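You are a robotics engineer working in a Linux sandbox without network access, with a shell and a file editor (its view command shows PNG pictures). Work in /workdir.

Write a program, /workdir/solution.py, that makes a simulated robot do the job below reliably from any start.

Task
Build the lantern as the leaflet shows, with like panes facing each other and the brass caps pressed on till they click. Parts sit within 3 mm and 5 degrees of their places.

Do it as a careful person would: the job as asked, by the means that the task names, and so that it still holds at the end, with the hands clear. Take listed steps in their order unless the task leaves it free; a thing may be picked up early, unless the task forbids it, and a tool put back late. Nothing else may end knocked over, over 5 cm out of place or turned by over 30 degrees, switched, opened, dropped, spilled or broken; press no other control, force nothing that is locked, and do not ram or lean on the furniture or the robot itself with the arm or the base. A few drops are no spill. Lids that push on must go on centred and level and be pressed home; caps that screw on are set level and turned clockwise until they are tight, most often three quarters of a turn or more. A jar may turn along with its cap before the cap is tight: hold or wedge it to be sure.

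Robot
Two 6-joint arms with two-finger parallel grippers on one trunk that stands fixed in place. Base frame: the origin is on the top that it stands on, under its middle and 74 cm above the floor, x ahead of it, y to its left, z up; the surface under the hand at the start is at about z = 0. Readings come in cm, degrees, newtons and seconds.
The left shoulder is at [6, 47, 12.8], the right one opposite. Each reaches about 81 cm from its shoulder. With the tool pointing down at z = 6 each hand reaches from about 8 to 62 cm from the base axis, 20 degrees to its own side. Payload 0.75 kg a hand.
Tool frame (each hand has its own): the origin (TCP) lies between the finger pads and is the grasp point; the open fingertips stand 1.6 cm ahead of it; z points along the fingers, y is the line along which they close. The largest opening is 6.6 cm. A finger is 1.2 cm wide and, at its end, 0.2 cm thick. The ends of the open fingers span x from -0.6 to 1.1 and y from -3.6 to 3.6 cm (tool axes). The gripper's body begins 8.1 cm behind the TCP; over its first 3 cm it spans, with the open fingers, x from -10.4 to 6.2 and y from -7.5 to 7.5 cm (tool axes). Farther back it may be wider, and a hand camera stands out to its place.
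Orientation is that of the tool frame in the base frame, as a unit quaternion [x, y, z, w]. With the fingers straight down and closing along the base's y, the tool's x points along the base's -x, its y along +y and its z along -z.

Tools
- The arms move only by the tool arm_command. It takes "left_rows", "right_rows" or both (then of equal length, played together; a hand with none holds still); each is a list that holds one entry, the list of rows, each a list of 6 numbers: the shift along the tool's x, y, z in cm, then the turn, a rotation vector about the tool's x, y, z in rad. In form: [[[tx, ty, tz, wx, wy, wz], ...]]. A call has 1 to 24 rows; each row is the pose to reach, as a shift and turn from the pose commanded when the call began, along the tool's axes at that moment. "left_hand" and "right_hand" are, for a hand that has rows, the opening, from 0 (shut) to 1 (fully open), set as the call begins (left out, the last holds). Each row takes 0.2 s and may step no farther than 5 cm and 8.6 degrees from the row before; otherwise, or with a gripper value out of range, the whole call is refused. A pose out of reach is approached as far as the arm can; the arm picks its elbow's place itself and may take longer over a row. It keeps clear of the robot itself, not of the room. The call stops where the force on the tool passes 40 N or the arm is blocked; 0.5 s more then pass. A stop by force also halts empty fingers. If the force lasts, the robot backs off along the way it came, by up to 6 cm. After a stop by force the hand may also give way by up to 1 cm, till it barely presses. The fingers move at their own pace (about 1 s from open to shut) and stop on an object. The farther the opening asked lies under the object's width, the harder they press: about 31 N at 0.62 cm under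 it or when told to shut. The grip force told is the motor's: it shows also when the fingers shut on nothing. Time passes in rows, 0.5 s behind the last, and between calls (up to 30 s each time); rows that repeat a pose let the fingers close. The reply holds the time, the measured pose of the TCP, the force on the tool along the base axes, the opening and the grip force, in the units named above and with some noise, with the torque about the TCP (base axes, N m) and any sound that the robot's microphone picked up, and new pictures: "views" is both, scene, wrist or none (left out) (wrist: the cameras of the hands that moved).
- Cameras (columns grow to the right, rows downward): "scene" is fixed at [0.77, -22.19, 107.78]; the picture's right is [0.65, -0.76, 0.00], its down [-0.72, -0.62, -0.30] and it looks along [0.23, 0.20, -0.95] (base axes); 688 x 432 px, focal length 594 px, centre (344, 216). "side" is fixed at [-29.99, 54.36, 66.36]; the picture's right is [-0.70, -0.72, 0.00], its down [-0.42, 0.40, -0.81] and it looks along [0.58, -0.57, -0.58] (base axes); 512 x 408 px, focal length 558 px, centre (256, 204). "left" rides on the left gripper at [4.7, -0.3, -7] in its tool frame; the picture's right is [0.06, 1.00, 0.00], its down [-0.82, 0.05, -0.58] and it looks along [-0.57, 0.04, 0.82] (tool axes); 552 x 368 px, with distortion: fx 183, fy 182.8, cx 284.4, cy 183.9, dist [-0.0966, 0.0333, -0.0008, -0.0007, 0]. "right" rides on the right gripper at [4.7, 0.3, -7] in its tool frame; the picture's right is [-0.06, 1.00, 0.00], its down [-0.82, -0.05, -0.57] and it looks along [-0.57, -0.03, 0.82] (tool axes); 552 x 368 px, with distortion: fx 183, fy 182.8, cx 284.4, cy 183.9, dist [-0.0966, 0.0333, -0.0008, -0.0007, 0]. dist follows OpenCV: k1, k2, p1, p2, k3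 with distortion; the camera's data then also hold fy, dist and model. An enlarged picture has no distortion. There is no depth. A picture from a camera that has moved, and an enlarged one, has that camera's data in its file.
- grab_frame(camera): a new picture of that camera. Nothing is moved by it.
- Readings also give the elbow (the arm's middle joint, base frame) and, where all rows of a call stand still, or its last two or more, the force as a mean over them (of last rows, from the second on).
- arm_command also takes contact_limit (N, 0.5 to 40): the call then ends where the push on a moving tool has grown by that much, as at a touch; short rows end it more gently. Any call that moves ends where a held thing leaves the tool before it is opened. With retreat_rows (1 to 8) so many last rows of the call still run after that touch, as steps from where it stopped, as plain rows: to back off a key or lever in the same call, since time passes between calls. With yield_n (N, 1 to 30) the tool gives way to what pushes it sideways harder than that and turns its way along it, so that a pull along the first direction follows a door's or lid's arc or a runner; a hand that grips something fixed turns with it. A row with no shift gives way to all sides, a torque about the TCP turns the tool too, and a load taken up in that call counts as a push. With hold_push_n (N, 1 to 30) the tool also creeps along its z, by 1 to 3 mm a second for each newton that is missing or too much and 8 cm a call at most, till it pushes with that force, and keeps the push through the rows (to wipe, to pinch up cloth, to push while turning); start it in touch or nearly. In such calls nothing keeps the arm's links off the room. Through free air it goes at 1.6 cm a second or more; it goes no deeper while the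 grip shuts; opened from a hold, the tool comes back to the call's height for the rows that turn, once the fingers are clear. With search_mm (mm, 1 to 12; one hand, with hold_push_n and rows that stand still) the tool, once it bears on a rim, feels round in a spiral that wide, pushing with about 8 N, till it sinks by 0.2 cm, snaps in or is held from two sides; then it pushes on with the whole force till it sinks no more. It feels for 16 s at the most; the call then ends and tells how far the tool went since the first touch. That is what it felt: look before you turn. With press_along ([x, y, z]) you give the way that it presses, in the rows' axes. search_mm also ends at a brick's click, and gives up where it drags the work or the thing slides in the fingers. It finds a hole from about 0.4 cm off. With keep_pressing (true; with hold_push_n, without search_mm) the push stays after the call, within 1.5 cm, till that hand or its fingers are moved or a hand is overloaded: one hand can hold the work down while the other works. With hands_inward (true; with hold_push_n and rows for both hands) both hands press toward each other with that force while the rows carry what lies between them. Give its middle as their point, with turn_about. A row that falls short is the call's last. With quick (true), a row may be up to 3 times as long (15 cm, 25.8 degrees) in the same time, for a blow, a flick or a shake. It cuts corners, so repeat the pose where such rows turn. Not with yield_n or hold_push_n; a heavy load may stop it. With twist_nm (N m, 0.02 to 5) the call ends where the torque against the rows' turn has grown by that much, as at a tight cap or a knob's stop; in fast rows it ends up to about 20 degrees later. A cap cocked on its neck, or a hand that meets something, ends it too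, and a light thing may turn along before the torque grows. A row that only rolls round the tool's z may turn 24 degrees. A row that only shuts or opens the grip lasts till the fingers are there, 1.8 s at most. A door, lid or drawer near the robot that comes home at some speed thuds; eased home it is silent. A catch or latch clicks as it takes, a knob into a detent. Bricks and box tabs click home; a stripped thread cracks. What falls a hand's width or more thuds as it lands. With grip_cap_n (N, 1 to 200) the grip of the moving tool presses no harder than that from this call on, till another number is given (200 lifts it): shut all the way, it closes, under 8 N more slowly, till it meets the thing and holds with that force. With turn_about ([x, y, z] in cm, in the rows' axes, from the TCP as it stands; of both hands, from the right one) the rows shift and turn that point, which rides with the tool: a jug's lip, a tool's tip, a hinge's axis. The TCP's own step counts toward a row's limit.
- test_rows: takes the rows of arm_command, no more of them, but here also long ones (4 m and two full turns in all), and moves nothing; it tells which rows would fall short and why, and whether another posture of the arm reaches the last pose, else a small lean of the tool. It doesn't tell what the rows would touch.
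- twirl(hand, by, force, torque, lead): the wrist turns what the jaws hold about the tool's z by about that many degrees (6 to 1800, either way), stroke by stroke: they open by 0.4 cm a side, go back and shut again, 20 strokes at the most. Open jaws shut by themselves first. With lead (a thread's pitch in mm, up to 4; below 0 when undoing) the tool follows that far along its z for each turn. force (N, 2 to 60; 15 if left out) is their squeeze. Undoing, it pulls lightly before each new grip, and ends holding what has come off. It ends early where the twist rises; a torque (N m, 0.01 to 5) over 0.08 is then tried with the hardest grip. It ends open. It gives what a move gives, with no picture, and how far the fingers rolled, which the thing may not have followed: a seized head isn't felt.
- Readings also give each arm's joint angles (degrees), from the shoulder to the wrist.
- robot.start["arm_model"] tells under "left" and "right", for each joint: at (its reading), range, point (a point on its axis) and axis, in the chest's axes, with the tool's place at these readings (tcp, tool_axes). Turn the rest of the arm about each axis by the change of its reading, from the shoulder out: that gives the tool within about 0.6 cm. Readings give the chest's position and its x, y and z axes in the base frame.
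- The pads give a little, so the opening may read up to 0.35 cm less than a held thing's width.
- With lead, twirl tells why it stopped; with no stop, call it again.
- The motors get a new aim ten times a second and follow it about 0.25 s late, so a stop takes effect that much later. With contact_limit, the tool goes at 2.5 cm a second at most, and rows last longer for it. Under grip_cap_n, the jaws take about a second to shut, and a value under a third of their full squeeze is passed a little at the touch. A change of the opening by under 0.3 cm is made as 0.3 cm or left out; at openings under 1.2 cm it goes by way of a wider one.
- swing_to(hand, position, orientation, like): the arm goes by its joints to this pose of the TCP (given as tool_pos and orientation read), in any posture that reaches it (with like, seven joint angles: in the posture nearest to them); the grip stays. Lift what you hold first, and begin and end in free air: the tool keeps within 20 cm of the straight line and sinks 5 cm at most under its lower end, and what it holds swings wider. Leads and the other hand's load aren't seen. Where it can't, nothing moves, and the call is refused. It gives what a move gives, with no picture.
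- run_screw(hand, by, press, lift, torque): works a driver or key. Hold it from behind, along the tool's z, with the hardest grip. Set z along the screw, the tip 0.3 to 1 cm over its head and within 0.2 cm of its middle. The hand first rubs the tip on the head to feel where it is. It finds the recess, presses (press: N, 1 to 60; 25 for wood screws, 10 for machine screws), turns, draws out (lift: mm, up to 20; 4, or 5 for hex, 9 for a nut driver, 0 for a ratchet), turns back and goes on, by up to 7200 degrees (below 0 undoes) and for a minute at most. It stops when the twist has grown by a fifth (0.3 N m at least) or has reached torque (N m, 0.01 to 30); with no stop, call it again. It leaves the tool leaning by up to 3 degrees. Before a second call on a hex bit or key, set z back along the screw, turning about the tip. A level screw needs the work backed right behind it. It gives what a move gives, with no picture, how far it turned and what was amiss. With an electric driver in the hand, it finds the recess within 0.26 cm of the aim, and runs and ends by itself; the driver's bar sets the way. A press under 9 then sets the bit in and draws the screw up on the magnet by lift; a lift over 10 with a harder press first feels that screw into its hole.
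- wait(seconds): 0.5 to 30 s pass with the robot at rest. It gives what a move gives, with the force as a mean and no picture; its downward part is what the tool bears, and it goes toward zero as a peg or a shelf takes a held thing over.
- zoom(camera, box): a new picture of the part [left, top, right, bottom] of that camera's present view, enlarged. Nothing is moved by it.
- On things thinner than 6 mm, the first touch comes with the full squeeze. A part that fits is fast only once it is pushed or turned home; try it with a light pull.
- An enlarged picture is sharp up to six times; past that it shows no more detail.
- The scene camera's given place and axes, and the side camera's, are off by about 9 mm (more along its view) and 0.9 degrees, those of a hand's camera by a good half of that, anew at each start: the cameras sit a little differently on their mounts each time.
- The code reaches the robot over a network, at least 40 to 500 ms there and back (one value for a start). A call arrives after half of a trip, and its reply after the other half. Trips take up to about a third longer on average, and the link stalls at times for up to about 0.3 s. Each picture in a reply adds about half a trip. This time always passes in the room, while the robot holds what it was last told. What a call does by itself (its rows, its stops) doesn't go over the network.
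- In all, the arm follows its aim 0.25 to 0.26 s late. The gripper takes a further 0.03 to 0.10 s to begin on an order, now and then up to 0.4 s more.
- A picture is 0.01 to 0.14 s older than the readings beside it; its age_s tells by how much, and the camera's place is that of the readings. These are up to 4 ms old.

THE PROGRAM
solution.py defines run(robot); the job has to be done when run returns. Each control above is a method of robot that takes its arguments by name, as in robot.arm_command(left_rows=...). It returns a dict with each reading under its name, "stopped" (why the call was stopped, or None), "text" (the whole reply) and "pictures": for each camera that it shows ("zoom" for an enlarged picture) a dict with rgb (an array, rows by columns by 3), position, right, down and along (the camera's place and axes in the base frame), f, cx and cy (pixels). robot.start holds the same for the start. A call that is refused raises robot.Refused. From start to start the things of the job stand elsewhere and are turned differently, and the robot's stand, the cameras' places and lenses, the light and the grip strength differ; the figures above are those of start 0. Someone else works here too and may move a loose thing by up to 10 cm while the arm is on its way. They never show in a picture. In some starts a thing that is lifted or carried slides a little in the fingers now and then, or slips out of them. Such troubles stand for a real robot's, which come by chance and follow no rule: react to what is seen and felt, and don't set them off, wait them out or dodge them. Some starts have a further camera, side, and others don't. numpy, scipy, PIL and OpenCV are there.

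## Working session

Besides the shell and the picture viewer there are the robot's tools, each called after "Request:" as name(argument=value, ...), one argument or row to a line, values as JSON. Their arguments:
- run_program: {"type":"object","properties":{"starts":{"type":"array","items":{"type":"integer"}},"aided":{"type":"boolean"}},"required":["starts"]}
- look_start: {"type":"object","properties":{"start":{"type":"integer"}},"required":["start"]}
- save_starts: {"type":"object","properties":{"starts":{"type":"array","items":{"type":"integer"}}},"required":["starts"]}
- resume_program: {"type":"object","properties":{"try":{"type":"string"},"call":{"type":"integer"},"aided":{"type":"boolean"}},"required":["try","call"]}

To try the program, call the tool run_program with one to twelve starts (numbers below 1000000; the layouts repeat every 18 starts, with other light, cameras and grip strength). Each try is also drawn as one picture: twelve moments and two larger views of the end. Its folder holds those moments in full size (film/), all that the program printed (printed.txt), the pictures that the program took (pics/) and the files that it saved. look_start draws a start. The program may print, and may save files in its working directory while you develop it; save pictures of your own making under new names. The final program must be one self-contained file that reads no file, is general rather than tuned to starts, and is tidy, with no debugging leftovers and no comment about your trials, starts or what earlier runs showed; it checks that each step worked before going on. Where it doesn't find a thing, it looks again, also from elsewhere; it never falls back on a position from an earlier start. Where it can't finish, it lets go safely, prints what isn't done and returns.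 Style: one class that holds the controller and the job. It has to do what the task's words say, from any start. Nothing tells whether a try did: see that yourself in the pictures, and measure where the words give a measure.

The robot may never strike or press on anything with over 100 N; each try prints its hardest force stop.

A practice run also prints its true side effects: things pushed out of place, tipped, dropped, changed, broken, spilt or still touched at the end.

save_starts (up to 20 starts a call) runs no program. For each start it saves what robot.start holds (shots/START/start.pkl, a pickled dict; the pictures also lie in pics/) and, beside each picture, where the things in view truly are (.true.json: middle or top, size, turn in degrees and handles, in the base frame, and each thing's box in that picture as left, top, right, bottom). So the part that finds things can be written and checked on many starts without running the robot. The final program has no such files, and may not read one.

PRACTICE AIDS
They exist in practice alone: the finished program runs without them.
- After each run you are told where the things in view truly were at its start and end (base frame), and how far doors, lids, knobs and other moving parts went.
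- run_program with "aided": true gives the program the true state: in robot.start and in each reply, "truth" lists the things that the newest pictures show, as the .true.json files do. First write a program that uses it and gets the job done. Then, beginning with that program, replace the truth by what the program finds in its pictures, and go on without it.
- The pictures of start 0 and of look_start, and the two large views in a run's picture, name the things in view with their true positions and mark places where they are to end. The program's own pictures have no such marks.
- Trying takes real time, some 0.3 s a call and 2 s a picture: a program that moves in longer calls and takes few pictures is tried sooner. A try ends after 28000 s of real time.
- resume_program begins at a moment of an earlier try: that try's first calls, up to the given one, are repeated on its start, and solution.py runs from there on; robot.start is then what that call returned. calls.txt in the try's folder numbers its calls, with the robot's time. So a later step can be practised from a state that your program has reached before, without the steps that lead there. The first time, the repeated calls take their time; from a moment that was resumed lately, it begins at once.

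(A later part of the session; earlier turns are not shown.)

```bash
cd /workdir; cat src/i_handling.py src/b_kit.py
```

```text
    # ------------------------------------------------------------ taking and putting

    def around(self, T, kind, margin):
        """The corners of a box round a part at T."""
        points = apply(T, SHAPES[kind].points)
        return np.array(list(itertools.product(*zip(points.min(0) - margin, points.max(0) + margin))))

    def without_spin(self, part, before):
        """A round part's turn about its own axis can't be seen; it keeps the one that it had."""
        if part.kind in ROUND:
            turn = Rotation.align_vectors([part.T[:3, 2]], [before[:3, 2]])[0].as_matrix()
            part.T = pose(turn @ before[:3, :3], part.T[:3, 3])

    def inspect(self, arm, part):
        """Measures a part that lies ahead of the hand. Tells whether it is there."""
        before = part.T
        views = [self.look(arm.name, self.around(part.T, part.kind, 3.0))]
        shift, turn = ((0.3, 0.3, 0.05), 2) if part.kind in ROUND else ((0.15, 0.15, 0.03), (0.5, 0.5, 2))
        self.measure(views, [(part, spread(shift, turn))])
        self.without_spin(part, before)
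        print("   inspect %s %.2f %.2f" % (part.kind, part.match, self.tint_share(part, views)))  #D
        if part.match + 0.3 * self.tint_share(part, views) < 0.45:
            print(f"The {part.kind} is no longer where it was seen.")
            part.T, part.lost = before, True
        return not part.lost

    def take(self, part, plan):
        """Grasps the part. Tells whether the hand has it."""
        arm, handling = plan.arm, HANDLING[part.kind]
        back, askew = at(0, 0, -handling.back), abs(plan.skew[1, 2])
        if not self.travel(arm, self.solve(arm, part.T @ plan.grasp @ plan.skew @ back), opening=handling.wide):
            return False
        if not self.inspect(arm, part):
            return False
        T = part.T @ plan.grasp @ plan.skew
        self.settle(arm, T @ at(0, 0, 1.5 - handling.back), within=0.25, rounds=2)
        if self.settle(arm, T, within=0.12, rounds=3) < 0.5:
            self.set_fingers(arm, 0)
            print("   shut", arm.width)  #D
            if -0.5 < arm.width - handling.width < 0.3 + 2.5 * askew:
                arm.held, arm.grip = part, plan.skew @ inverse(self.tool(arm)) @ part.T
                arm.grip[1, 3] -= apply(arm.grip, apply(plan.grasp, (0, 0, handling.ahead)))[1]
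                return True
            self.set_fingers(arm, handling.wide)
        self.glide(arm, self.tool(arm) @ back)
        part.lost = True
        return False

    def lift(self, arm, part, height):
        """Lifts the held part clear. If it slips out, the hand draws back."""
        if arm.held is part:
            self.glide(arm, shifted(self.tool(arm), height * UP), 0.5, touching=True)
        if arm.held is not part:
            self.set_fingers(arm, HANDLING[part.kind].wide)
            self.glide(arm, self.tool(arm) @ at(0, 0, -HANDLING[part.kind].back))
        return arm.held is part

    def target_of(self, part, site):
        """The pose at the site that is nearest to the way in which the part is turned now."""
        T = site.where()
        if part.kind in ROUND:
            return pose(Rotation.align_vectors([T[:3, 2]], [part.T[:3, 2]])[0].as_matrix() @ part.T[:3, :3], T[:3, 3])
        return max(self.turns(part, T), key=lambda option: np.trace(option[:3, :3].T @ part.T[:3, :3]))

    def contact_points(self, part, goal, sink):
        """The part's lowest points as it is now, and where they will first touch."""
        points = part.shape.points
        points = points[points[:, 2] < points[:, 2].min() + 0.5]
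        points = points[::max(1, len(points) // 24)]
        return np.vstack([apply(part.T, points), apply(goal, points) + (sink + 0.1) * UP])

    def sight(self, arm, site, slack):
        """Measures the held part, which may have slid, together with what it goes into."""
        part = arm.held
        points = self.contact_points(part, self.target_of(part, site), site.sink)
        frame = np.vstack([points + d for d in np.vstack([np.eye(3), -np.eye(3)]) * 2.5] + [self.tool(arm)[:3, 3]])
        views = self.pictures_of(np.vstack([points, apply(part.T, part.shape.points[::8])]), frame, without=part)
        tool = self.tool(arm)
        best = Record(match=0.25, T=tool @ arm.grip)
        for slack in (slack, 0.6, 1.5) if views else ():
            part.T = before = tool @ arm.grip
            doubt = about(spread((slack, 0.1, slack), (1.0, 10 * slack, 1.0), tool[:3, :3]), (before - tool)[:3, 3])
            self.measure(views, [(part, doubt)] + site.doubts)
            self.without_spin(part, before)
            if part.match > best.match + 0.05:
                best = Record(match=part.match, T=part.T)
            if part.match > 0.5:
                break
        part.T, arm.grip = best.T, inverse(tool) @ best.T

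    def height_over(self, part, site):
        return part.T[2, 3] - site.where()[2, 3]

    def put(self, arm, goal, site):
        """Brings the held part over its site, measures, and lowers it in. Tells whether it went in."""
        part, aside = arm.held, (0, 0)

        def tool_at(height):
            return shifted(self.target_of(part, site) @ inverse(arm.grip), (*aside, height))

        hover = self.solve(arm, shifted(goal @ inverse(arm.grip), site.rise * UP))
        if not any(arm.held is part and self.travel(arm, hover) for _ in range(2)) or arm.held is not part:
            return False
        self.watch(arm, self.contact_points(part, goal, site.sink),
                   [self.solve(arm, T) for T in self.stations(part, tool_at(0), site.rise)])
        if arm.held is part:
            self.sight(arm, site, 0.3)
        for attempt, aside in enumerate([(0, 0), (0, 0)] + corner_places(0.1)):
            tip = apply(arm.grip, (0, 0, part.shape.points[:, 2].min()))
            if arm.held is part and attempt == 0:
                self.settle(arm, tool_at(site.rise - 0.4), tip, 0.15, 2)
            if arm.held is part:
                self.settle(arm, tool_at(site.sink + 0.7), tip, 0.12, 2)
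            if arm.held is part:
                self.sight(arm, site, 0.1 if attempt == 0 else 0.2)
                if self.settle(arm, tool_at(site.sink + 0.35), tip, 0.07, 4) > 0.45:
                    break
            if arm.held is part and self.lower(arm, site, tool_at):
                return True
            if arm.held is part:
                rise = site.sink + 0.9 - self.height_over(part, site)
                self.glide(arm, shifted(self.tool(arm), rise * UP), touching=True)
        return False

    def lower(self, arm, site, tool_at):
        """Lowers the held part from just above its site, as long as it meets nothing. Tells whether it is down."""
        part, depth = arm.held, min(site.sink + 0.15, 1.0)
        self.glide(arm, tool_at(site.sink - depth), 0.25, touching=True)
        print("   entered", offset(part.T, self.target_of(part, site))[:3] - site.sink * UP, arm.force)  #D
        if self.height_over(part, site) > site.sink - 0.5 * depth:
            return False
        for height in np.arange(-0.2, site.sink - depth, 3.3)[::-1]:
            if arm.held is part and self.height_over(part, site) < height + 4.3:
                self.glide(arm, tool_at(height), 0.7, touching=True)
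        if arm.held is part and site.snaps:
            self.press(arm, apply(arm.grip, (0, 0, 0)), 0.3, 15)
            if self.snapped:
                return True
        if arm.held is part:
            self.sight(arm, site, 0.2)
        print("   down", offset(part.T, self.target_of(part, site))[:3], arm.force)  #D
        return arm.held is part and self.height_over(part, site) < min(site.sink - 0.6 * depth, 1.0)

    def let_go(self, arm):
        """Opens the fingers and draws them back from the part."""
        handling, arm.held = HANDLING[arm.held.kind], None
        self.follow(arm, [arm.q], touching=True)
        self.set_fingers(arm, handling.loose)
        self.glide(arm, self.tool(arm) @ at(0, 0, -handling.back), 0.8)

    def put_back(self, arm):
        """Puts the held part down where it was taken from, or else where the hand has room for that."""
        part = arm.held
        for T in part.haunts[:1] + [turn for T in self.stopovers(part) for turn in self.turns(part, T)]:
            tool, things = T @ inverse(arm.grip), self.without(part)
            reached = strain(self.solve(arm, tool)) < np.inf
            if reached and self.crowding(arm, part, tool, 3, arm.width, things, 0.4) < np.inf:
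                part.haunts = [T]
                self.put(arm, T, self.site(part, T.copy, sink=RACK_DEPTH))
                break
        if arm.held:
            self.let_go(arm)

    def sits(self, part, site):
        """Looks at a part that has been let go. Tells whether it sits where it belongs."""
        goal = part.T = self.target_of(part, site)
        points = apply(goal, part.shape.points[::4])
        points = points[~hidden(goal[:3, 3] + 99 * UP, points, [self.base])]
        views = self.pictures_of(points, self.around(goal, part.kind, 2.5), without=part)
        self.measure(views, [(part, spread((0.1, 0.1, 0.3), (0.7, 0.7, 2)))] + site.doubts)
        self.without_spin(part, goal)
        print("   sits", part.kind, "%.2f" % part.match, deg6(offset(part.T, self.target_of(part, site))))  #D
        part.lost = part.match < 0.4
        return not part.lost and self.is_at(part, site)

    def is_at(self, part, site):
        """No part sinks below its seat, and a pane slides all the way down: its height shows only roughly."""
        miss = offset(part.T, self.target_of(part, site))
        miss[2] = max(miss[2] - 0.4 * (part.kind == "pane"), min(miss[2] + 0.15, 0))
        return np.linalg.norm(miss[:3]) < 0.28 and np.degrees(np.linalg.norm(miss[3:])) < 5

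    def carry(self, part, plan, site):
        """One try at taking a part to a site. If it won't go in, it is put back."""
        arm = plan.arm
        part.misses.append((arm, plan.grasp))
        part.T, part.haunts, self.snapped = plan.start, [plan.start], False
        if not self.take(part, plan):
            return False
        seated = self.is_fast(arm) or self.lift(arm, part, plan.lift) and self.put(arm, plan.goal, site)
        if arm.held is part and not seated:
            self.put_back(arm)
        elif np.linalg.norm((part.T - plan.goal)[:2, 3]) < 2:
            part.haunts.insert(0, self.target_of(part, site))
        if arm.held is part:
            self.let_go(arm)
        if not (site.snaps and self.snapped):
            part.lost = not (seated and self.sits(part, site))
        if site.snaps and not self.snapped and not part.lost:
            self.press_dome(part, site)
        if site.snaps and self.snapped:
            part.T, part.lost = self.target_of(part, site), False
        return self.snapped if site.snaps else not part.lost

    def stroke(self, arm, way):
        """Draws the fingertips along tool poses that lie just above a face, and lightly presses them on it."""
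        handling = HANDLING["face"]
        tip, back = (0, 0, handling.ahead), at(0, 0, -handling.back)
        if self.travel(arm, self.solve(arm, way[0] @ back), 2.0, handling.wide):
            self.settle(arm, way[0], tip)
            goals = [shifted(T, -1.1 * UP) for T in way]
            if all(self.glide(arm, T, 0.3, touching=True) for T in goals[::2] + goals[-1:]):
                lag = (apply(way[-1], tip) - apply(self.tool(arm), tip)) * (1, 1, 0)
                print("   stroke", lag, apply(self.tool(arm), tip), arm.force)  #D
                self.glide(arm, shifted(goals[-1], lag), 0.3, touching=True)
            self.glide(arm, shifted(self.tool(arm), 1.5 * UP), 0.5, touching=True)
            self.glide(arm, self.tool(arm) @ back, touching=True)

    # ------------------------------------------------------------ snapping caps on

    def press(self, arm, point, give, most):
        """Pushes straight down with this point of the tool, ever harder, till a snap is heard or it gives way."""
        levers = lever_arms(arm.side, arm.q, point) / 100
        rest, start = self.aims_for(arm, arm.q, np.sign(levers)), apply(self.tool(arm), point)[2]
        for force in range(6, most + 1, 3):
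            print("   press", force, apply(self.tool(arm), point), arm.force)  #D
            if self.snapped or start - apply(self.tool(arm), point)[2] > give or np.linalg.norm(arm.force) > 28:
                break
            if not self.send(arm, rest + np.outer(force - np.array([2, 1, 0]), levers / STIFFNESS)):
                break
        self.follow(arm, [arm.q], touching=True)

    def press_dome(self, cap, site):
        """Where the grip slides before the cap snaps, the fingertips press on its dome."""
        plan = self.plan(Record(kind="dome", T=cap.T, misses=cap.misses), [cap.T], 0)
        if plan is None:
            return
        arm, handling = plan.arm, HANDLING["dome"]
        cap.misses.append((arm, plan.grasp))
        over, tip, back = self.target_of(cap, site) @ plan.grasp, (0, 0, handling.ahead), at(0, 0, -handling.back)
        if self.travel(arm, self.solve(arm, over @ back), 2.0, handling.wide):
            self.settle(arm, over, tip, 0.08)
            self.glide(arm, shifted(over, -0.7 * UP), 0.2, touching=True)
            self.press(arm, tip, 0.8, 21)
            self.glide(arm, shifted(self.tool(arm), 1.0 * UP), 0.5, touching=True)
            self.glide(arm, self.tool(arm) @ back, touching=True)

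    def is_fast(self, arm):
        """A snap may go unheard, so a cap on the frame is tried with a light pull: if it is on, the frame follows."""
        cap, frame, start = arm.held, self.frame.T, self.tool(arm)
        if cap.kind != "cap" or cap.T[2, 3] < BASE_HEIGHT + POST_HEIGHT:
            return False
        if not self.snapped:
            self.glide(arm, shifted(start, 0.9 * UP), 0.25, touching=True)
        if not self.snapped and arm.held is cap:
            self.frame.T = shifted(frame, 0.4 * UP)
            self.sight(arm, self.site(cap, cap.T.copy, [(self.frame, spread((0.06, 0.06, 0.4), (1.5, 1.5, 0.5)))]), 0.3)
            print("   pull", (self.tool(arm) - start)[2, 3], (inverse(self.frame.T) @ cap.T)[2, 3] - FRAME_HEIGHT, (self.frame.T - frame)[2, 3], self.frame.match)  #D
            self.snapped = (inverse(self.frame.T) @ cap.T)[2, 3] < FRAME_HEIGHT + 0.55
            self.frame.T = frame
        if self.snapped:
            self.glide(arm, shifted(start, -0.2 * UP), 0.25, touching=True)
        return self.snapped
# ---------------------------------------------------------------- the kit

CORNERS = ((-1, -1), (1, -1), (1, 1), (-1, 1))
BOARD_TOP, MAT_TOP = 1.4, 1.6
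BASE_HEIGHT, SOCKET_DEPTH, RECESS_DEPTH, POST_PITCH = 2.6, 1.6, 1.6, 5.0
POST_HEIGHT, PIN_HEIGHT, PANE_HEIGHT, FRAME_HEIGHT, PLUG_HEIGHT = 10.5, 2.3, 10.4, 1.4, 0.8
POST_RACK = [at(8.5, y, 3.2) for y in (16.5, 23.0, 29.5, 36.0)]
PANE_RACK = [at(7.5, y, 1.4) for y in (-16.5, -22.7, -28.9, -35.1)]
FRAME_REST = at(-5.5, 28.0, 2.3)
RACK_DEPTH = 1.6


def post_shape():
    """The origin lies in the post's shoulder; the grooves are in its +x and -y faces."""
    tenon = hull(np.vstack([square(0.71, 0), square(0.71, -1.42), square(0.53, -SOCKET_DEPTH)]))
    pin = turned((0.45, POST_HEIGHT), (0.45, POST_HEIGHT + 1.7), (0.18, POST_HEIGHT + PIN_HEIGHT), sides=16)
    grooves = []
    for R in (np.eye(3), spin(2, -90)):
        grooves += [lines([R @ (1.1, y, z) for z in (0, POST_HEIGHT)], R[:, 0], False) for y in (-0.35, 0.35)]
        notch = ((1.1, -0.35), (0.55, -0.35), (0.55, 0.35), (1.1, 0.35))
        grooves.append(lines([R @ (x, y, POST_HEIGHT) for x, y in notch], closed=False))
    return shape([box((-1.1, 1.1), (-1.1, 1.1), (0, POST_HEIGHT)), tenon, pin], grooves)


def flip(degrees):
    """A pane's turn in its own plane, about its middle."""
    return pose(spin(1, degrees), (0, 0, PANE_HEIGHT / 2)) @ at(0, 0, -PANE_HEIGHT / 2)


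def corner_places(pitch=POST_PITCH):
    return [(i * pitch, j * pitch) for i, j in CORNERS]


SHAPES = {
    "board": shape([box((-14.5, 14.5), (-40, 40), (0, BOARD_TOP)),
                    box((-9.5, 9.5), (-9.5, 9.5), (BOARD_TOP, MAT_TOP)),
                    box((6.5, 10.5), (13.75, 38.75), (BOARD_TOP, 3.2)),
                    box((2.0, 13.0), (-37.5, -14.1), (BOARD_TOP, 3.0)),
                    box((-11.5, -10.5), (20, 36), (BOARD_TOP, 2.3)), box((-0.5, 0.5), (20, 36), (BOARD_TOP, 2.3))],
                   [lines(square(0.765, 3.2, T[:2, 3])) for T in POST_RACK], grain=1.5),
    "base": shape([box((-7, 7), (-7, 7), (0, BASE_HEIGHT))],
                  [lines(square(0.765, BASE_HEIGHT, c)) for c in corner_places()]
                  + [lines(ring(2.09, BASE_HEIGHT))]),
    "post": post_shape(),
    "pane": shape([box((-4.35, 4.35), (-0.3, 0.3), (0, PANE_HEIGHT))]),
    "frame": shape([box((-6.8, 6.8), (-6.8, 6.8), (0, FRAME_HEIGHT))],
                   [lines(ring(0.55, FRAME_HEIGHT, c, 12)) for c in corner_places()]
                   + [lines(ring(3.05, FRAME_HEIGHT))]),
    "candle": shape([turned((2.0, 0), (2.0, 4.0)), turned((0.25, 4.0), (0.45, 4.7), (0.1, 5.9), sides=12)]),
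    "cap": shape([turned((0.9, 0), (0.9, 1.25), (0.78, 1.6), (0.5, 1.87), (0.15, 2.0))], grain=0.4),
    "lid": shape([turned((2.7, 0), (2.9, 0.3), (2.9, PLUG_HEIGHT)), turned((3.7, PLUG_HEIGHT), (3.7, 1.4), (1.0, 2.0)),
                  turned((1.0, 2.0), (1.0, 4.0), (0.8, 4.2))]),
    "lantern": shape([box((-7, 7), (-7, 7), (0, BASE_HEIGHT + POST_HEIGHT + FRAME_HEIGHT))]),
    "leaflet": shape([hull([(x, y, z) for x, z in ((0, 0), (14.5, 27), (25, 0)) for y in (-20.7, 20.7)])], grain=1.5),
}
TABLE = shape([box((-90, 90), (-110, 110), (-5, 0))], grain=50)

# How each kind of part is held: the pads' points on it with the azimuths that the tool may lean
# towards (None: any), how far ahead of the TCP they touch, its width there, the opening on the way
# to it and from it, how far the fingers draw back, how far it sinks into its place, and its mass.
SQUARE = (0, 90, 180, 270)
HANDLING = {
    "candle": Record(pads=[((0, 0, 3.25), None)], ahead=0.5, width=4.0, wide=6.4, loose=5.2, back=5.0,
                     sink=RECESS_DEPTH, mass=0.04),
    "post": Record(pads=[((0, 0, z), SQUARE) for z in (5.7, 7.7, 8.9)], ahead=0.4, width=2.2, wide=4.2, loose=3.6,
                   back=7.5, sink=SOCKET_DEPTH, mass=0.035),
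    "pane": Record(pads=[((x, 0, z), (0, 180)) for x in (0, -1.2, 1.2, -2.2, 2.2) for z in (7.3, 8.3, 9.3)]
                   + [((3.25 * side, 0, z), (90 + 90 * side,)) for side in (-1, 1) for z in (9.3, 8, 6.7, 5.4)],
                   ahead=0.8, width=0.6, wide=2.8, loose=1.8, back=6.0, sink=POST_HEIGHT, mass=0.06),
    "face": Record(pads=[((0, 0, 0.8), None)], ahead=1.6, wide=4.5, loose=4.5, back=3.0, sink=0),
    "frame": Record(pads=[(spin(2, a) @ (4.925, 0, 0.7), (a - 90, a + 90)) for a in SQUARE], ahead=0.4, width=3.75,
                    wide=5.8, loose=4.8, back=4.5, sink=PIN_HEIGHT, mass=0.11),
    "cap": Record(pads=[((0, 0, 1.0), None)], ahead=1.0, width=1.8, wide=3.8, loose=3.0, back=3.5,
                  sink=PIN_HEIGHT - FRAME_HEIGHT, mass=0.03),
    "dome": Record(pads=[((0, 0, 2.5), None)], ahead=1.6, wide=0.45, loose=0.45, back=2.5, sink=0),
    "lid": Record(pads=[((0, 0, 3.2), None)], ahead=0.8, width=2.0, wide=4.4, loose=3.4, back=4.0,
                  sink=PLUG_HEIGHT, mass=0.04),
}
FIRM_HOLD = 7.5  # Where a tall part is best held: it has length to slide, and the hand stays above the rest.
FALLEN_AHEADS = {"post": [1.0], "candle": [0.5, 1.3], "cap": [1.2]}  # Nearer the fingertips, for room above the table.
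ROUND = ("candle", "cap", "lid")
FLOORS = ("table", "board", "base", "frame")

# What gives each kind of part away: its tint, the tilts at which it comes to rest, and points that have the tint.
LOOKS = {
    "candle": Record(tint="white", tilts=(0, 90),
                     points=np.vstack([ring(r, z, sides=8) for r in (0.8, 1.4) for z in (2.2, 3.6)])),
    "post": Record(tint="brass", tilts=(90,),
                   points=np.vstack([ring(0.2, POST_HEIGHT + z, sides=4) for z in (0.5, 1.0, 1.5)])),
    "pane": Record(tint=None, tilts=(90,),
                   points=np.array(list(itertools.product((-3, -1, 1, 3), (0,), (1.7, 4, 6.4, 8.7))))),
    "frame": Record(tint=None, tilts=(0,), points=square(5, 0.7)),
    "cap": Record(tint="brass", tilts=(0, 90), points=np.vstack([ring(0.6, z, sides=8) for z in (0.3, 0.9, 1.4)])),
    "lid": Record(tint="orange", tilts=(0, 22), points=np.vstack([ring(0.6, z, sides=8) for z in (2.8, 3.7)])),
}


def new_part(kind, T=None):
    return Record(kind=kind, shape=SHAPES[kind], T=T, placed=False, lost=T is None, misses=[], haunts=[],
                  tint=LOOKS[kind].tint if kind in LOOKS else None)


def shade_chart():
    """Points on the flat tops of the kit and on the table round it, and how bright they are."""
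    x, y = [a.ravel() for a in np.meshgrid(np.arange(-19.2, 16.5, 1.9), np.arange(-44.65, 45, 1.9))]
    z, shade = np.zeros(len(x)), np.full(len(x), 0.6)
    tops = (((-14.5, 14.5, -40, 40), BOARD_TOP, 1.0), ((-9.5, 9.5, -9.5, 9.5), MAT_TOP, 0.15),
            ((-7, 7, -7, 7), 4.2, 0.35), ((6.5, 10.5, 13.75, 38.75), 3.2, 0.2),
            ((2, 13, -37.5, -14.1), 3.0, 0.2), ((-12.3, 1.3, 21.2, 34.8), 3.7, 1.0))
    for (x0, x1, y0, y1), top, value in tops:
        within = (x > x0) & (x < x1) & (y > y0) & (y < y1)
        z[within], shade[within] = top, value
    return np.c_[x, y, z], shade.astype(np.float32)
```

```bash
cd /workdir; cat src/j_job.py; cat t53.py; cat mock.py; ls v/mc | head -40
```

```text
    # ------------------------------------------------------------ getting a part to its site

    def site(self, part, where, doubts=(), sink=None, over=0.0, snaps=False):
        """A place for a part: its pose, what that depends on, and how high the part comes in."""
        sink = HANDLING[part.kind].sink if sink is None else sink
        return Record(where=where, doubts=list(doubts), sink=sink, rise=sink + over + 1.2, snaps=snaps)

    def plan_to(self, part, site, start=None):
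        starts = [part.T if start is None else start]
        if part.kind == "pane" and starts[0][2, 2] < 0.7:
            starts.append(starts[0] @ flip(180))
        plans = [self.plan(part, self.turns(part, site.where()), site.rise, T) for T in starts]
        return min(filter(None, plans), key=lambda plan: plan.cost, default=None)

    def stopovers(self, part):
        """Free places where the part can be put down to be taken afresh, the handiest first."""
        if part.kind == "post":
            poses = [T @ at(0, 0, 0, yaw) for T in POST_RACK for yaw in SQUARE]
        elif part.kind in ROUND:
            places = sorted(itertools.product(range(-22, 6, 2), range(-36, 37, 2)),
                            key=lambda p: np.hypot(p[0] + 6, abs(p[1]) - 20) + 0.1 * abs(p[1] - part.T[1, 3]))
            poses = [at(x, y, floor_under(np.array([[x, y, 2.0]]), self.bodies)[0]) for x, y in places]
        else:
            poses = PANE_RACK if part.kind == "pane" else [FRAME_REST]
        others, found = [b for b in self.without(part) if b.kind not in ("table", "board")], []
        for T in poses:
            body = Record(shape=part.shape, T=T)
            if part.kind in ROUND:
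                floor = floor_under(apply(T, ring(part.shape.radius + 1.5, 3, sides=12)), self.bodies)
                if np.ptp(floor) > 0.05 or any(np.linalg.norm((T - F)[:3, 3]) < 7 for F in found + [part.T]):
                    continue
            if least_gap([body], others, 3.0) >= (3.0 if part.kind in ROUND else 0.5):
                found.append(T)
            if len(found) == (6 if part.kind in ROUND else 16):
                break
        return found

    def rearrange(self, part, site, limit=np.inf):
        """Puts a part down from where taking it to its site costs less than the limit. Tells whether it tried.

        A lying part that can't be stood up from where it is gets laid down elsewhere.
        """
        stops = [self.site(part, T.copy, sink=RACK_DEPTH) for T in self.stopovers(part)]
        options = []
        for stop in stops:
            second = self.plan_to(part, site, stop.where())
            first = second and second.cost < limit and self.plan_to(part, stop)
            if first:
                options.append((first.cost + second.cost, first, stop))
        if not options and part.kind in ("cap", "candle") and part.T[2, 2] < 0.7:
            for stop, heading in itertools.product(stops[:3], (0, 45, -45)):
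                lying = stop.where() @ at(0, 0, HANDLING[part.kind].width / 2, heading) @ pose(spin(1, -90))
                stop = self.site(part, lying.copy, sink=RACK_DEPTH)
                first = self.plan_to(part, stop)
                if first:
                    options.append((first.cost + abs(heading) / 90, first, stop))
        if options:
            _, plan, stop = min(options, key=lambda option: option[0])
            print("REARRANGE", part.kind, part.T[:3, 3], stop.where()[:3, 3], stop.where()[:3, 2], plan.arm.name, round(plan.cost, 2), plan.grasp[:3, 2].round(2))  #D
            if self.carry(part, plan, stop):
                part.misses = []
        return bool(options)

    def slides(self, pane):
        """Ways in which a fallen pane could be slid till it juts out over an edge, the shortest first."""
        floors = [b for b in self.bodies if b.kind in FLOORS]
        others = self.without(pane, *floors)
        pads = np.array(list(itertools.product((-3.25, 3.25), (0,), (1.1, 5.2, 9.3))))
        room, ways = min(least_gap([pane], others, 0.8), 0.8) - 0.4, []
        for heading in spin(2, np.arange(0, 360, 30))[:, :, 0]:
            way = [pane.T]
            while len(way) < 16:
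                T = let_down(pane.shape, shifted(way[-1], heading), floors)
                rise = (apply(T, pane.shape.centre) - apply(way[-1], pane.shape.centre))[2]
                if abs(rise) > 0.4 or least_gap([Record(shape=pane.shape, T=T)], others, 0.8) < room:
                    break
                way = way + [T]
                if len(way) > 2 and (apply(T, pads)[:, 2] - floor_under(apply(T, pads), floors)).max() > 1.5:
                    ways.append(way)
        return sorted(ways, key=len)

    def drag(self, pane):
        """Slides a fallen pane under the fingertips to where a finger gets under it. Tells whether it tried."""
        face = pose(spin(0, -90 * np.sign(pane.T[2, 1])), pane.shape.centre)
        slots, options = [self.site(pane, T.copy, sink=RACK_DEPTH) for T in self.stopovers(pane)], []
        for way in self.slides(pane)[:60] if slots else ():
            plan = self.plan(Record(kind="face", T=pane.T @ face, misses=[]), [way[-1] @ face], 0)
            short = plan and self.plan_to(pane, slots[0], way[-2])
            second = short and self.plan_to(pane, slots[0], way[-1])
            if second:
                options.append((plan.cost + second.cost + len(way) / 10, plan, way))
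            if len(options) == 4:
                break
        if options:
            _, plan, way = min(options, key=lambda option: option[0])
            print("DRAG", apply(pane.T, pane.shape.centre), apply(way[-1], pane.shape.centre), plan.arm.name, [round(o[0], 2) for o in options])  #D
            self.stroke(plan.arm, [T @ face @ plan.grasp for T in way])
            pane.lost, pane.haunts = True, [way[-1]]
        return bool(options)

    def fit(self, part, site):
        """Takes a part to its site, by way of another place if no single grasp will do."""
        for _ in range(8):
            if part.lost and not self.search(part, part.haunts):
                return False
            if self.is_at(part, site) and not site.snaps:
                break
            plan = self.plan_to(part, site)
            print("FIT", part.kind, part.T[:3, 3], plan and (plan.arm.name, round(plan.cost, 2), plan.grasp[:3, 2].round(2), plan.grasp[:3, 0].round(2)))  #D
            if (plan is None or plan.cost > 4) and self.rearrange(part, site, plan.cost - 1.5 if plan else np.inf):
                continue
            if plan and self.carry(part, plan, site):
                break
            print(f"The {part.kind} is not in its place yet.")
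            if not plan and not (part.kind == "pane" and self.drag(part)):
                part.lost, part.haunts = True, [part.T]
        else:
            return False
        part.placed, part.lost = True, False
        return True

    # ------------------------------------------------------------ the sites in the lantern

    def base_doubt(self):
        return [(self.base, spread((0.08, 0.08, 0.01), (0.03, 0.03, 0.5)))]

    def post_doubts(self, corners):
        return [(self.posts[corner], spread((0.04, 0.04, 0.02), (0.3, 0.3, 1.5))) for corner in corners]

    def frame_doubt(self):
        return [(self.frame, spread((0.06, 0.06, 0.03), (0.2, 0.2, 0.5)))]

    def socket_site(self, post, corner):
        """A post's place, with its grooves facing its neighbours."""
        T = at(*POST_PITCH * np.array(corner), BASE_HEIGHT, 90 + 90 * CORNERS.index(corner))
        return self.site(post, lambda: self.base.T @ T, self.base_doubt(), over=0.8)

    def groove_site(self, pane, corners):
        posts = [self.posts[corner] for corner in corners]

        def where():
            ends = [apply(a.T, (0, 0, POST_HEIGHT)) + 0.8 * max(a.T[:3, 0], -a.T[:3, 1], key=(b.T - a.T)[:3, 3].dot)
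                    for a, b in (posts, posts[::-1])]
            x, y, _ = ends[1] - ends[0]
            return at(*np.mean(ends, 0)[:2], self.base.T[2, 3] + BASE_HEIGHT, np.degrees(np.arctan2(y, x)))

        return self.site(pane, where, self.base_doubt() + self.post_doubts(corners), over=PIN_HEIGHT - 0.5)

    def pin_site(self, cap, corner):
        return self.site(cap, lambda: at(*apply(self.posts[corner].T, (0, 0, POST_HEIGHT + FRAME_HEIGHT))),
                         self.base_doubt() + self.frame_doubt() + self.post_doubts([corner]), snaps=True)

    # ------------------------------------------------------------ the leaflet's steps

    def get_ready(self):
        """Finds the kit, calibrates both arms on it and finds the loose parts."""
        self.find_board()
        for arm in self.arms:
            self.take_aim(arm, arm.q + (0, -4, 0, 0, 0, 0))
        for arm in self.arms:
            self.travel(arm, HOME, 5.0, FULL_OPENING)
        views = []
        for arm in self.arms:
            views += self.calibrate(arm)
            if len(arm.sightings) < 5:
                return False
            if arm is self.arms[0]:
                self.robot_pose[:] = self.robot_pose @ at(*arm.calibration[8:10], 0)
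                arm.calibration[8:10] = 0
        views = [view for view in views if view.match > 0.5] + next(self.overviews())
        panes = sorted(self.all_of("pane"), key=lambda pane: self.tint_share(pane, views, "teal")
                       - self.tint_share(pane, views, "orange"))
        for pane, tint in zip(panes, ("orange", "orange", "teal", "teal")):
            pane.tint = tint
        for part in (self.lid, self.candle, *self.caps):
            self.search(part, views=views)
        return True

    def make_room(self):
        """Moves caps and lid away that could hardly be taken once the lantern stands."""
        for part in (self.lid, *self.caps):
            if part.lost or np.linalg.norm((part.T - self.base.T)[:2, 3]) > 19:
                continue
            top = self.base.T @ at(0, 0, BASE_HEIGHT + POST_HEIGHT + FRAME_HEIGHT)
            site, now = self.site(part, top.copy), self.bodies
            self.bodies = [b for b in now if b.kind not in ("post", "pane", "frame")]
            self.add("lantern", self.base.T)
            plan = self.plan_to(part, site)
            self.bodies = now
            print("ROOM", part.kind, part.T[:3, 3], plan and round(plan.cost, 2))  #D
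            if plan is None or plan.cost > 2.5:
                self.rearrange(part, site)

    def put_candle(self):
        recess = at(0, 0, BASE_HEIGHT - RECESS_DEPTH)
        return self.fit(self.candle, self.site(self.candle, lambda: self.base.T @ recess, self.base_doubt()))

    def stand_posts(self):
        posts = self.all_of("post")
        for corner in ((1, -1), (-1, -1), (1, 1), (-1, 1)):
            self.make_room()
            plans = [(post, self.plan_to(post, self.socket_site(post, corner))) for post in posts if not post.placed]
            for post, _ in sorted(plans, key=lambda pair: pair[1].cost if pair[1] else 99 - pair[0].T[1, 3]):
                if self.fit(post, self.socket_site(post, corner)):
                    self.posts[corner] = post
                    break
            else:
                return False
        return True

    def posts_stand(self):
        """A part that jams can pull a post out, so a post that the last pictures lacked is looked at again."""
        for corner, post in self.posts.items():
            if post.count > 80 and post.match < 0.3:
                self.sits(post, self.socket_site(post, corner))
                if post.count > 80 and post.match < 0.3:
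                    print("A post has come out of its socket.")
                    return False
        return True

    def slide_in_panes(self):
        """Goes round the lantern with the two colours in turn. A pane that can't be had waits for the others."""
        sides = (((-1, 1), (1, 1)), ((1, -1), (1, 1)), ((-1, -1), (1, -1)), ((-1, -1), (-1, 1)))
        panes = sorted(self.all_of("pane"), key=lambda pane: -pane.T[1, 3])
        first, second = [[pane for pane in panes if (pane.tint == panes[0].tint) == like] for like in (True, False)]
        for pane, side in list(zip((first[0], second[0], first[1], second[1]), sides)) * 2:
            if not pane.placed:
                self.fit(pane, self.groove_site(pane, side))
                if not self.posts_stand():
                    return False
        return all(pane.placed for pane in panes)

    def lay_frame(self):
        def where():
            middle = np.mean([apply(post.T, (0, 0, POST_HEIGHT + 1.5)) for post in self.posts.values()], 0)
            return pose(self.base.T[:3, :3], (*middle[:2], self.base.T[2, 3] + BASE_HEIGHT + POST_HEIGHT))

        site = self.site(self.frame, where, self.base_doubt() + self.post_doubts(CORNERS))
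        return self.fit(self.frame, site) and self.posts_stand()

    def press_on_caps(self):
        costs = {}
        for (k, cap), corner in itertools.product(enumerate(self.caps), CORNERS):
            plan = not cap.lost and self.plan_to(cap, self.pin_site(cap, corner))
            costs[k, corner] = min(plan.cost, 6) if plan else 6
        corners = min(itertools.permutations(CORNERS), key=lambda order: sum(costs[pair] for pair in enumerate(order)))
        return all([self.fit(self.caps[k], self.pin_site(self.caps[k], corner))
                    for k, corner in sorted(enumerate(corners), key=costs.get)])

    def put_lid(self):
        hole = at(0, 0, FRAME_HEIGHT - PLUG_HEIGHT)
        return self.fit(self.lid, self.site(self.lid, lambda: self.frame.T @ hole,
                                            self.base_doubt() + self.frame_doubt(), over=1.5))

    def build(self):
        steps = [("find the kit", self.get_ready), ("set the candle in the base", self.put_candle),
                 ("stand the posts", self.stand_posts), ("slide in the panes", self.slide_in_panes),
                 ("lay the top frame on", self.lay_frame), ("press the caps on", self.press_on_caps),
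                 ("put the lid on", self.put_lid)]
        try:
            while steps and steps[0][1]():
                steps.pop(0)
        except (self.robot.Refused, np.linalg.LinAlgError) as trouble:
            print("The work had to stop:", trouble)
        for arm in self.arms:
            if arm.held:
                self.put_back(arm)
            self.travel(arm, HOME)
        print("Not done: " + ", ".join(name for name, _ in steps) + "." if steps else "The lantern is built.")
# Monte Carlo: parts moved by 4..10 cm; is there a way to fit them?
exec(open('mock.py').read())
def load(f):
    me=LanternBuilder.__new__(LanternBuilder); vars(me).update(pickle.load(open(f,'rb'))); return me
def states():
    out={}
    for d in sorted(glob.glob('runs/04[458]_*')):
        fs=sorted(glob.glob(d+'/st/*.pkl'))
        if len(fs)>=16: out[int(d.split('start')[1])%18]=fs
    return out
def scene(fs,name):
    me=load(fs[0]); 
    if name=='candle':
        part=me.candle; return me,part,me.site(part,lambda: me.base.T@at(0,0,BASE_HEIGHT-RECESS_DEPTH))
    first=me; k=int(name[3]) if name!='lid' else None
    me=next(m for m in map(load,fs[9:]) if m.frame.placed)
    part,was=(me.lid,first.lid) if k is None else (me.caps[k],first.caps[k])
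    if np.linalg.norm((part.T-was.T)[:2,3])>3: return None
    if k is None:
        me.bodies=[b for b in me.bodies if b.kind!='cap']
        return me,part,me.site(part,lambda: me.frame.T@at(0,0,FRAME_HEIGHT-PLUG_HEIGHT),over=1.5)
    return me,part,me.pin_site(part,(-1,1 if part.T[1,3]>0 else -1))
def verdict(me,part,site):
    for a in me.arms: a.q=HOME.copy()
    part.misses=[]
    p=me.plan_to(part,site)
    if p: return 'direct %.1f'%p.cost
    got=[]
    me.carry=lambda part,plan,stop: got.append(plan.cost)
    sv=me.stopovers; me.stopovers=lambda part: sv(part)[:3]
    me.rearrange(part,site); del me.stopovers, me.carry
    return 'via %.1f'%got[0] if got else 'NONE'
if __name__=='__main__':
    import builtins,io
    rng=np.random.default_rng(int(sys.argv[1])); S=states(); t0=time.time(); out=open(sys.argv[2],'w',buffering=1); sys.stdout=io.StringIO()
    while time.time()-t0<float(sys.argv[3]):
        lay=rng.choice(list(S)); name=rng.choice(['candle','lid','cap0','cap1','cap2','cap3'])
        sc=scene(S[lay],name)
        if not sc: continue
        me,part,site=sc; c=apply(part.T,part.shape.centre)
        a=rng.uniform(0,6.283); d=rng.uniform(4,10)*np.array([np.cos(a),np.sin(a),0])
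        R=part.T[:3,:3] if part.T[2,2]<0.7 else np.eye(3)
        T=pose(spin(2,rng.uniform(-30,30))@R); T[:3,3]=c+d-T[:3,:3]@part.shape.centre
        pts=apply(T,part.shape.points); fl=floor_under(np.c_[pts[:,:2],np.full(len(pts),4.0)],[b for b in me.bodies if b.kind in('table','board')])
        if np.ptp(fl)>0.25 or fl.max()>1.7: continue
        T[2,3]+=fl.max()-pts[:,2].min(); part.T=T
        if least_gap([part],[b for b in me.without(part) if b.kind not in('table','board')]+[b for a in me.arms for b in [Record(shape=FOOT_ZONE,T=me.robot_pose@a.shoulder)]],1)<0.1: continue
        t1=time.time(); v=verdict(me,part,site); cc=apply(T,part.shape.centre)
        print(lay,name,'lying' if T[2,2]<.7 else 'up',cc.round(1),apply(inverse(me.robot_pose),cc).round(1),v,'%.0fs'%(time.time()-t1),file=out)
        if v=='NONE' or float(v.split()[1])>5: pickle.dump((S[lay],name,T),open('v/mc/%s_%d_%s_%d.pkl'%(v.split()[0],lay,name,rng.integers(1e6)),'wb'))
# kinematic stand-in for the robot, for planner tests
import pickle,json,glob,time,sys,os
src=''.join(open(f).read() for f in sorted(glob.glob('/workdir/src/[a-y]_*.py')))
exec(compile(src,'built','exec')); open('/tmp/built.py','w').write(src)
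np.set_printoptions(precision=2,suppress=True,linewidth=200)
def truths(s):
    th={}
    for f in sorted(glob.glob(f'/workdir/shots/{s}/pics/*.true.json')):
        for t in json.load(open(f))['things']: th[(t['name'],tuple(t['centre']))]=t
    return list(th.values())
def overlay(view,bodies,sc=1,step=4,col=(0,255,0),im=None):
    if im is None: im=cv2.resize(view.rgb[:,:,::-1],None,fx=sc,fy=sc,interpolation=cv2.INTER_CUBIC)
    for b in bodies:
        p,d=visible_edges(view,b,bodies,step)
        for u in project(view,apply(b.T,p))*sc: im[int(u[1]),int(u[0])]=col
    return im
def tile(ims,cols):
    h=max(i.shape[0] for i in ims); w=max(i.shape[1] for i in ims)
    out=np.zeros((h*((len(ims)+cols-1)//cols),w*cols,3),np.uint8)
    for k,i in enumerate(ims): out[k//cols*h:k//cols*h+i.shape[0],k%cols*w:k%cols*w+i.shape[1]]=i
    return out
def deg6(o): return np.r_[o[:3],np.degrees(o[3:])]
def fatten(v):
    v.image=cv2.GaussianBlur(np.sqrt(v.rgb.astype(np.float32)+4),(0,0),0.7); v.maps={}; return v
def builder(s):
    return LanternBuilder(Record(start=pickle.load(open(f'/workdir/shots/{s%18}/start.pkl','rb'))))
def loose(s):
    th=truths(s%18); b=np.array([t for t in th if t['name']=='lantern base'][0]['centre'])*[1,1,0]
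    L=[Record(kind=t['name'].split()[-1],c=np.array(t['centre'])-b,tilt=t['tilt'],yaw=t['yaw']) for t in th if t['name'] in('battery candle','brass cap','lantern lid')]
    if s%18==15: L.append(Record(kind='cap',c=np.array([44.4,-32.7,1.0])-b,tilt=0,yaw=0))
    return L
NONE_0_cap1_758533.pkl
NONE_10_cap1_709414.pkl
NONE_12_cap0_62020.pkl
NONE_12_cap3_181350.pkl
NONE_17_candle_177182.pkl
NONE_17_candle_482212.pkl
NONE_17_candle_737687.pkl
NONE_17_cap3_540007.pkl
NONE_2_cap2_140452.pkl
NONE_3_cap1_362016.pkl
NONE_3_cap1_379491.pkl
NONE_3_cap1_827466.pkl
direct_13_cap2_709434.pkl
direct_17_cap3_360987.pkl
```

```bash
cd /workdir; grep -n "def leaning" -A8 src/a_geometry.py; cat src/d_arm.py; ls runs/048_start293/st; tail -20 runs/048_start293/printed.txt
```

```text
93:def leaning(azimuth, lean, roll=0.0):
94-    """Tool axes that point down, leaning towards the azimuth; at roll 0 the camera is the low side."""
95-    return spin(2, azimuth) @ spin(1, 180.0 - lean) @ spin(2, roll)
96-
97-
98-def about(covariance, lever):
99-    """The covariance of a pose that shifts and turns about a point; its origin lies `lever` from there."""
100-    carry = np.eye(6)
101-    carry[:3, 3:] = np.cross(np.eye(3), lever).T
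# ---------------------------------------------------------------- the arms

SHOULDER = np.array([6.0, 47.0, 12.8])
UPPER_ARM, FOREARM, WRIST_TO_TCP = np.array([5.955, 0.0, 30.0]), 30.0, 19.98
JOINT_RANGE = np.array([[-110, -70, 24, -125, 12, -170], [110, 66, 165, 125, 122, 170]], float)
HOME = np.array([-8.0, -32.0, 118.0, 0.0, 72.0, 0.0])
FULL_OPENING = 6.6
STIFFNESS = np.array([0.75, 3.6, 3.6, 1.0, 1.0, 1.0])  # N m per degree
HAND_CENTRE = np.array([-1.5, 0.0, -13.0])

# Weight and friction keep each joint behind its aim. The factors of `lead_terms` are learnt while
# the arms move; they start from these values and deviations.
LEAD_FACTORS = np.array([[0.02, 0, 0.13, 0], [0.17, -0.0305, 0.28, 0.0164], [-0.05, -0.013, 0.25, 0.006],
                         [0.03, -0.045, 0.11, 0], [0.02, -0.038, 0.13, 0], [0, 0, 0.06, 0]])
LEAD_DEVIATIONS = np.array([[0.05, 0, 0.05, 0], [0.2, 0.008, 0.15, 0.005], [0.15, 0.006, 0.1, 0.004],
                            [0.06, 0.015, 0.05, 0.005], [0.06, 0.015, 0.05, 0.005], [0.05, 0.01, 0.04, 0]])

# An arm's calibration: joint offsets, sag of shoulder and elbow, then the shift and turn of the
# arm's foot and of its camera. These are their deviations before anything has been seen.
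CALIBRATION_PRIOR = np.r_[1.6, 1.1, 1.1, 3.5, 1.6, 3.0, 0.3, 0.3, 2.0, 2.0, 0.4, 0.15, 0.15, 0.5, [0.5] * 3, [0.5] * 3]

LINK_SHAPES = [
    shape([box((-8, 6), (-6, 6), (-10, 4))], grain=3),
    shape([box((-2.5, 2.5), (-5, 5), (0, 30)), box((-2.5, 9), (-5.5, 5.5), (25, 33.5))], grain=3),
    shape([box((-3, 3), (-5, 5), (0, 12)), box((-2.8, 2.8), (-3.5, 3.5), (12, 32))], grain=2),
    shape([box((-3.8, 2.8), (-7.5, 7.5), (-10.5, -7.5)), box((2.8, 6.2), (-1.2, 1.2), (-10, -7.4)),
           box((-11.5, -3.8), (-2.4, 2.4), (-14.5, -9.3)), box((-4.2, 2.2), (-3.2, 3.2), (-22, -10.5))], grain=1.2),
]
FINGERS = [shape([hull([(x, side * y, z) for xs, ys, z in (((-0.6, 0.6), (0, 0.25), 1.55),
                                                           ((-3.0, 2.2), (0.6, 2.6), -5.5),
                                                           ((-3.0, 2.2), (0.8, 2.8), -7.5))
                        for x in xs for y in ys])], grain=0.5) for side in (-1, 1)]
FOOT_ZONE = shape([turned((11, -12.8), (11, -5.3), (10.7, -5), sides=16)], grain=2)
FIXED_ROBOT = shape([turned((5.5, 0), (5.5, 7)), hull(np.vstack([ring(3, 7, sides=8), ring(3, 60, (-15, 0), 8)]))]
                    + [hull(np.vstack([ring(11.5, z, (6, y), 8) for z in (0, 3)])) for y in (-47, 47)], grain=2)


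def stack_poses(R, p):
    T = np.zeros(np.broadcast_shapes(R.shape[:-2], p.shape[:-1]) + (4, 4))
    T[..., :3, :3], T[..., :3, 3], T[..., 3, 3] = R, p, 1
    return T


def small_poses(x):
    """Poses from shifts and small turns in degrees."""
    return stack_poses(spin(0, x[..., 3]) @ spin(1, x[..., 4]) @ spin(2, x[..., 5]), x[..., :3])


def link_poses(side, q):
    """Turret, upper arm, forearm and tool as seen from the shoulder; side is -1 for the left arm."""
    q = np.asarray(q, float)
    turret = spin(2, side * q[..., 0])
    upper = turret @ spin(1, q[..., 1])
    fore = upper @ spin(1, q[..., 2])
    tool = fore @ spin(2, side * q[..., 3]) @ spin(1, q[..., 4]) @ spin(2, side * q[..., 5])
    elbow = upper @ UPPER_ARM
    tcp = elbow + FOREARM * fore[..., 2] + WRIST_TO_TCP * tool[..., 2]
    return [stack_poses(R, p) for R, p in ((turret, 0 * tcp), (upper, 0 * tcp), (fore, elbow), (tool, tcp))]


def tool_jacobian(side, q):
    """Shift (cm) and turn (rad) of the tool for a degree of each joint."""
    return offset(link_poses(side, q + 0.01 * np.eye(6))[3], link_poses(side, q)[3]).T * 100


def joint_angles(side, T):
    """The joints for tool poses seen from the shoulder, with the elbow up; NaN where out of reach."""
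    x, y, z = np.moveaxis(T[..., :3, 3] - WRIST_TO_TCP * T[..., :3, 2], -1, 0)
    upper, crank = np.linalg.norm(UPPER_ARM), np.arctan2(UPPER_ARM[0], UPPER_ARM[2])
    cosine = (x * x + y * y + z * z - upper ** 2 - FOREARM ** 2) / (2 * upper * FOREARM)
    bend = np.arccos(np.where(abs(cosine) < 1, cosine, np.nan))
    swing = np.degrees(np.arctan2(y, x))
    lift = np.degrees(np.arctan2(np.hypot(x, y), z) - crank
                      - np.arctan2(FOREARM * np.sin(bend), upper + FOREARM * np.cos(bend)))
    elbow = np.degrees(bend + crank)
    M = spin(1, -lift - elbow) @ spin(2, -swing) @ T[..., :3, :3]
    wrist = np.degrees([np.arctan2(M[..., 1, 2], M[..., 0, 2]), np.arccos(np.clip(M[..., 2, 2], -1, 1)),
                        np.arctan2(M[..., 2, 1], -M[..., 2, 0])])
    return np.stack([side * swing, lift, elbow, side * wrist[0], wrist[1], side * wrist[2]], -1)


def leverage(q):
    """How far ahead the wrist is of the shoulder and of the elbow."""
    lift, pitch = np.radians(q[..., 1]), np.radians(q[..., 1] + q[..., 2])
    fore = FOREARM * np.sin(pitch)
    return UPPER_ARM[0] * np.cos(lift) + UPPER_ARM[2] * np.sin(lift) + fore, fore


def joint_errors(q, calibration):
    """True joint angles minus those that are read."""
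    reach, fore = leverage(q)
    return (calibration[..., :6] + np.eye(6)[1] * (calibration[..., 6] * (reach - 40) / 20)[..., None]
            + np.eye(6)[2] * (calibration[..., 7] * (fore - 28) / 20)[..., None])


def lever_arms(side, q, point=HAND_CENTRE):
    """How far a point of the tool sinks for a radian of each joint: the lever of a weight there."""
    tools = link_poses(side, q[..., None, :] + np.vstack([np.zeros(6), 0.01 * np.eye(6)]))[3]
    height = (tools @ np.r_[point, 1])[..., 2]
    return (height[..., :1] - height[..., 1:]) / np.radians(0.01)


def lead_terms(side, q, directions):
    """What the lead of an aim over its joint depends on, for joints that move in these directions."""
    lever = lever_arms(side, q)
    return np.stack([np.ones_like(lever), lever, directions + 0 * lever, directions * abs(lever)], -1)


def strain(q):
    """How awkward postures are: stretched, near a joint's end or with a straight wrist."""
    low, high = JOINT_RANGE
    ease = np.minimum((q - low) / (10, 10, 25, 50, 25, 15), (high - q) / (10, 10, 10, 50, 10, 15))
    cost = (np.maximum(1 - ease, 0) ** 2).sum(-1)
    return np.where((ease >= 0).all(-1), cost, np.inf)


def gap_between(a, b, limit):
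    """The least distance between two bodies, negative where they overlap, and the limit at most."""
    for one, other in ((a, b), (b, a)):
        relative = inverse(other.T) @ one.T
        centre, points = apply(relative, one.shape.centre), None
        for solid in other.shape.solids:
            if depth_outside(solid, centre) < one.shape.radius + limit:
                points = apply(relative, one.shape.points) if points is None else points
                limit = min(limit, depth_outside(solid, points).min())
    return limit


def least_gap(these, those, limit):
    if these and those:
        centres = [np.array([apply(b.T, b.shape.centre) for b in group]) for group in (these, those)]
        apart = (np.linalg.norm(centres[0][:, None] - centres[1], axis=2)
                 - np.add.outer([b.shape.radius for b in these], [b.shape.radius for b in those]))
        for i, j in np.argwhere(apart < limit):
            limit = gap_between(these[i], those[j], limit)
    return limit


0063.pkl
0102.pkl
['Not done: set the candle in the base, stand the posts, slide in the panes, lay the top frame on, press the caps on, put the lid on.'] snaps 0 cpu 156
```

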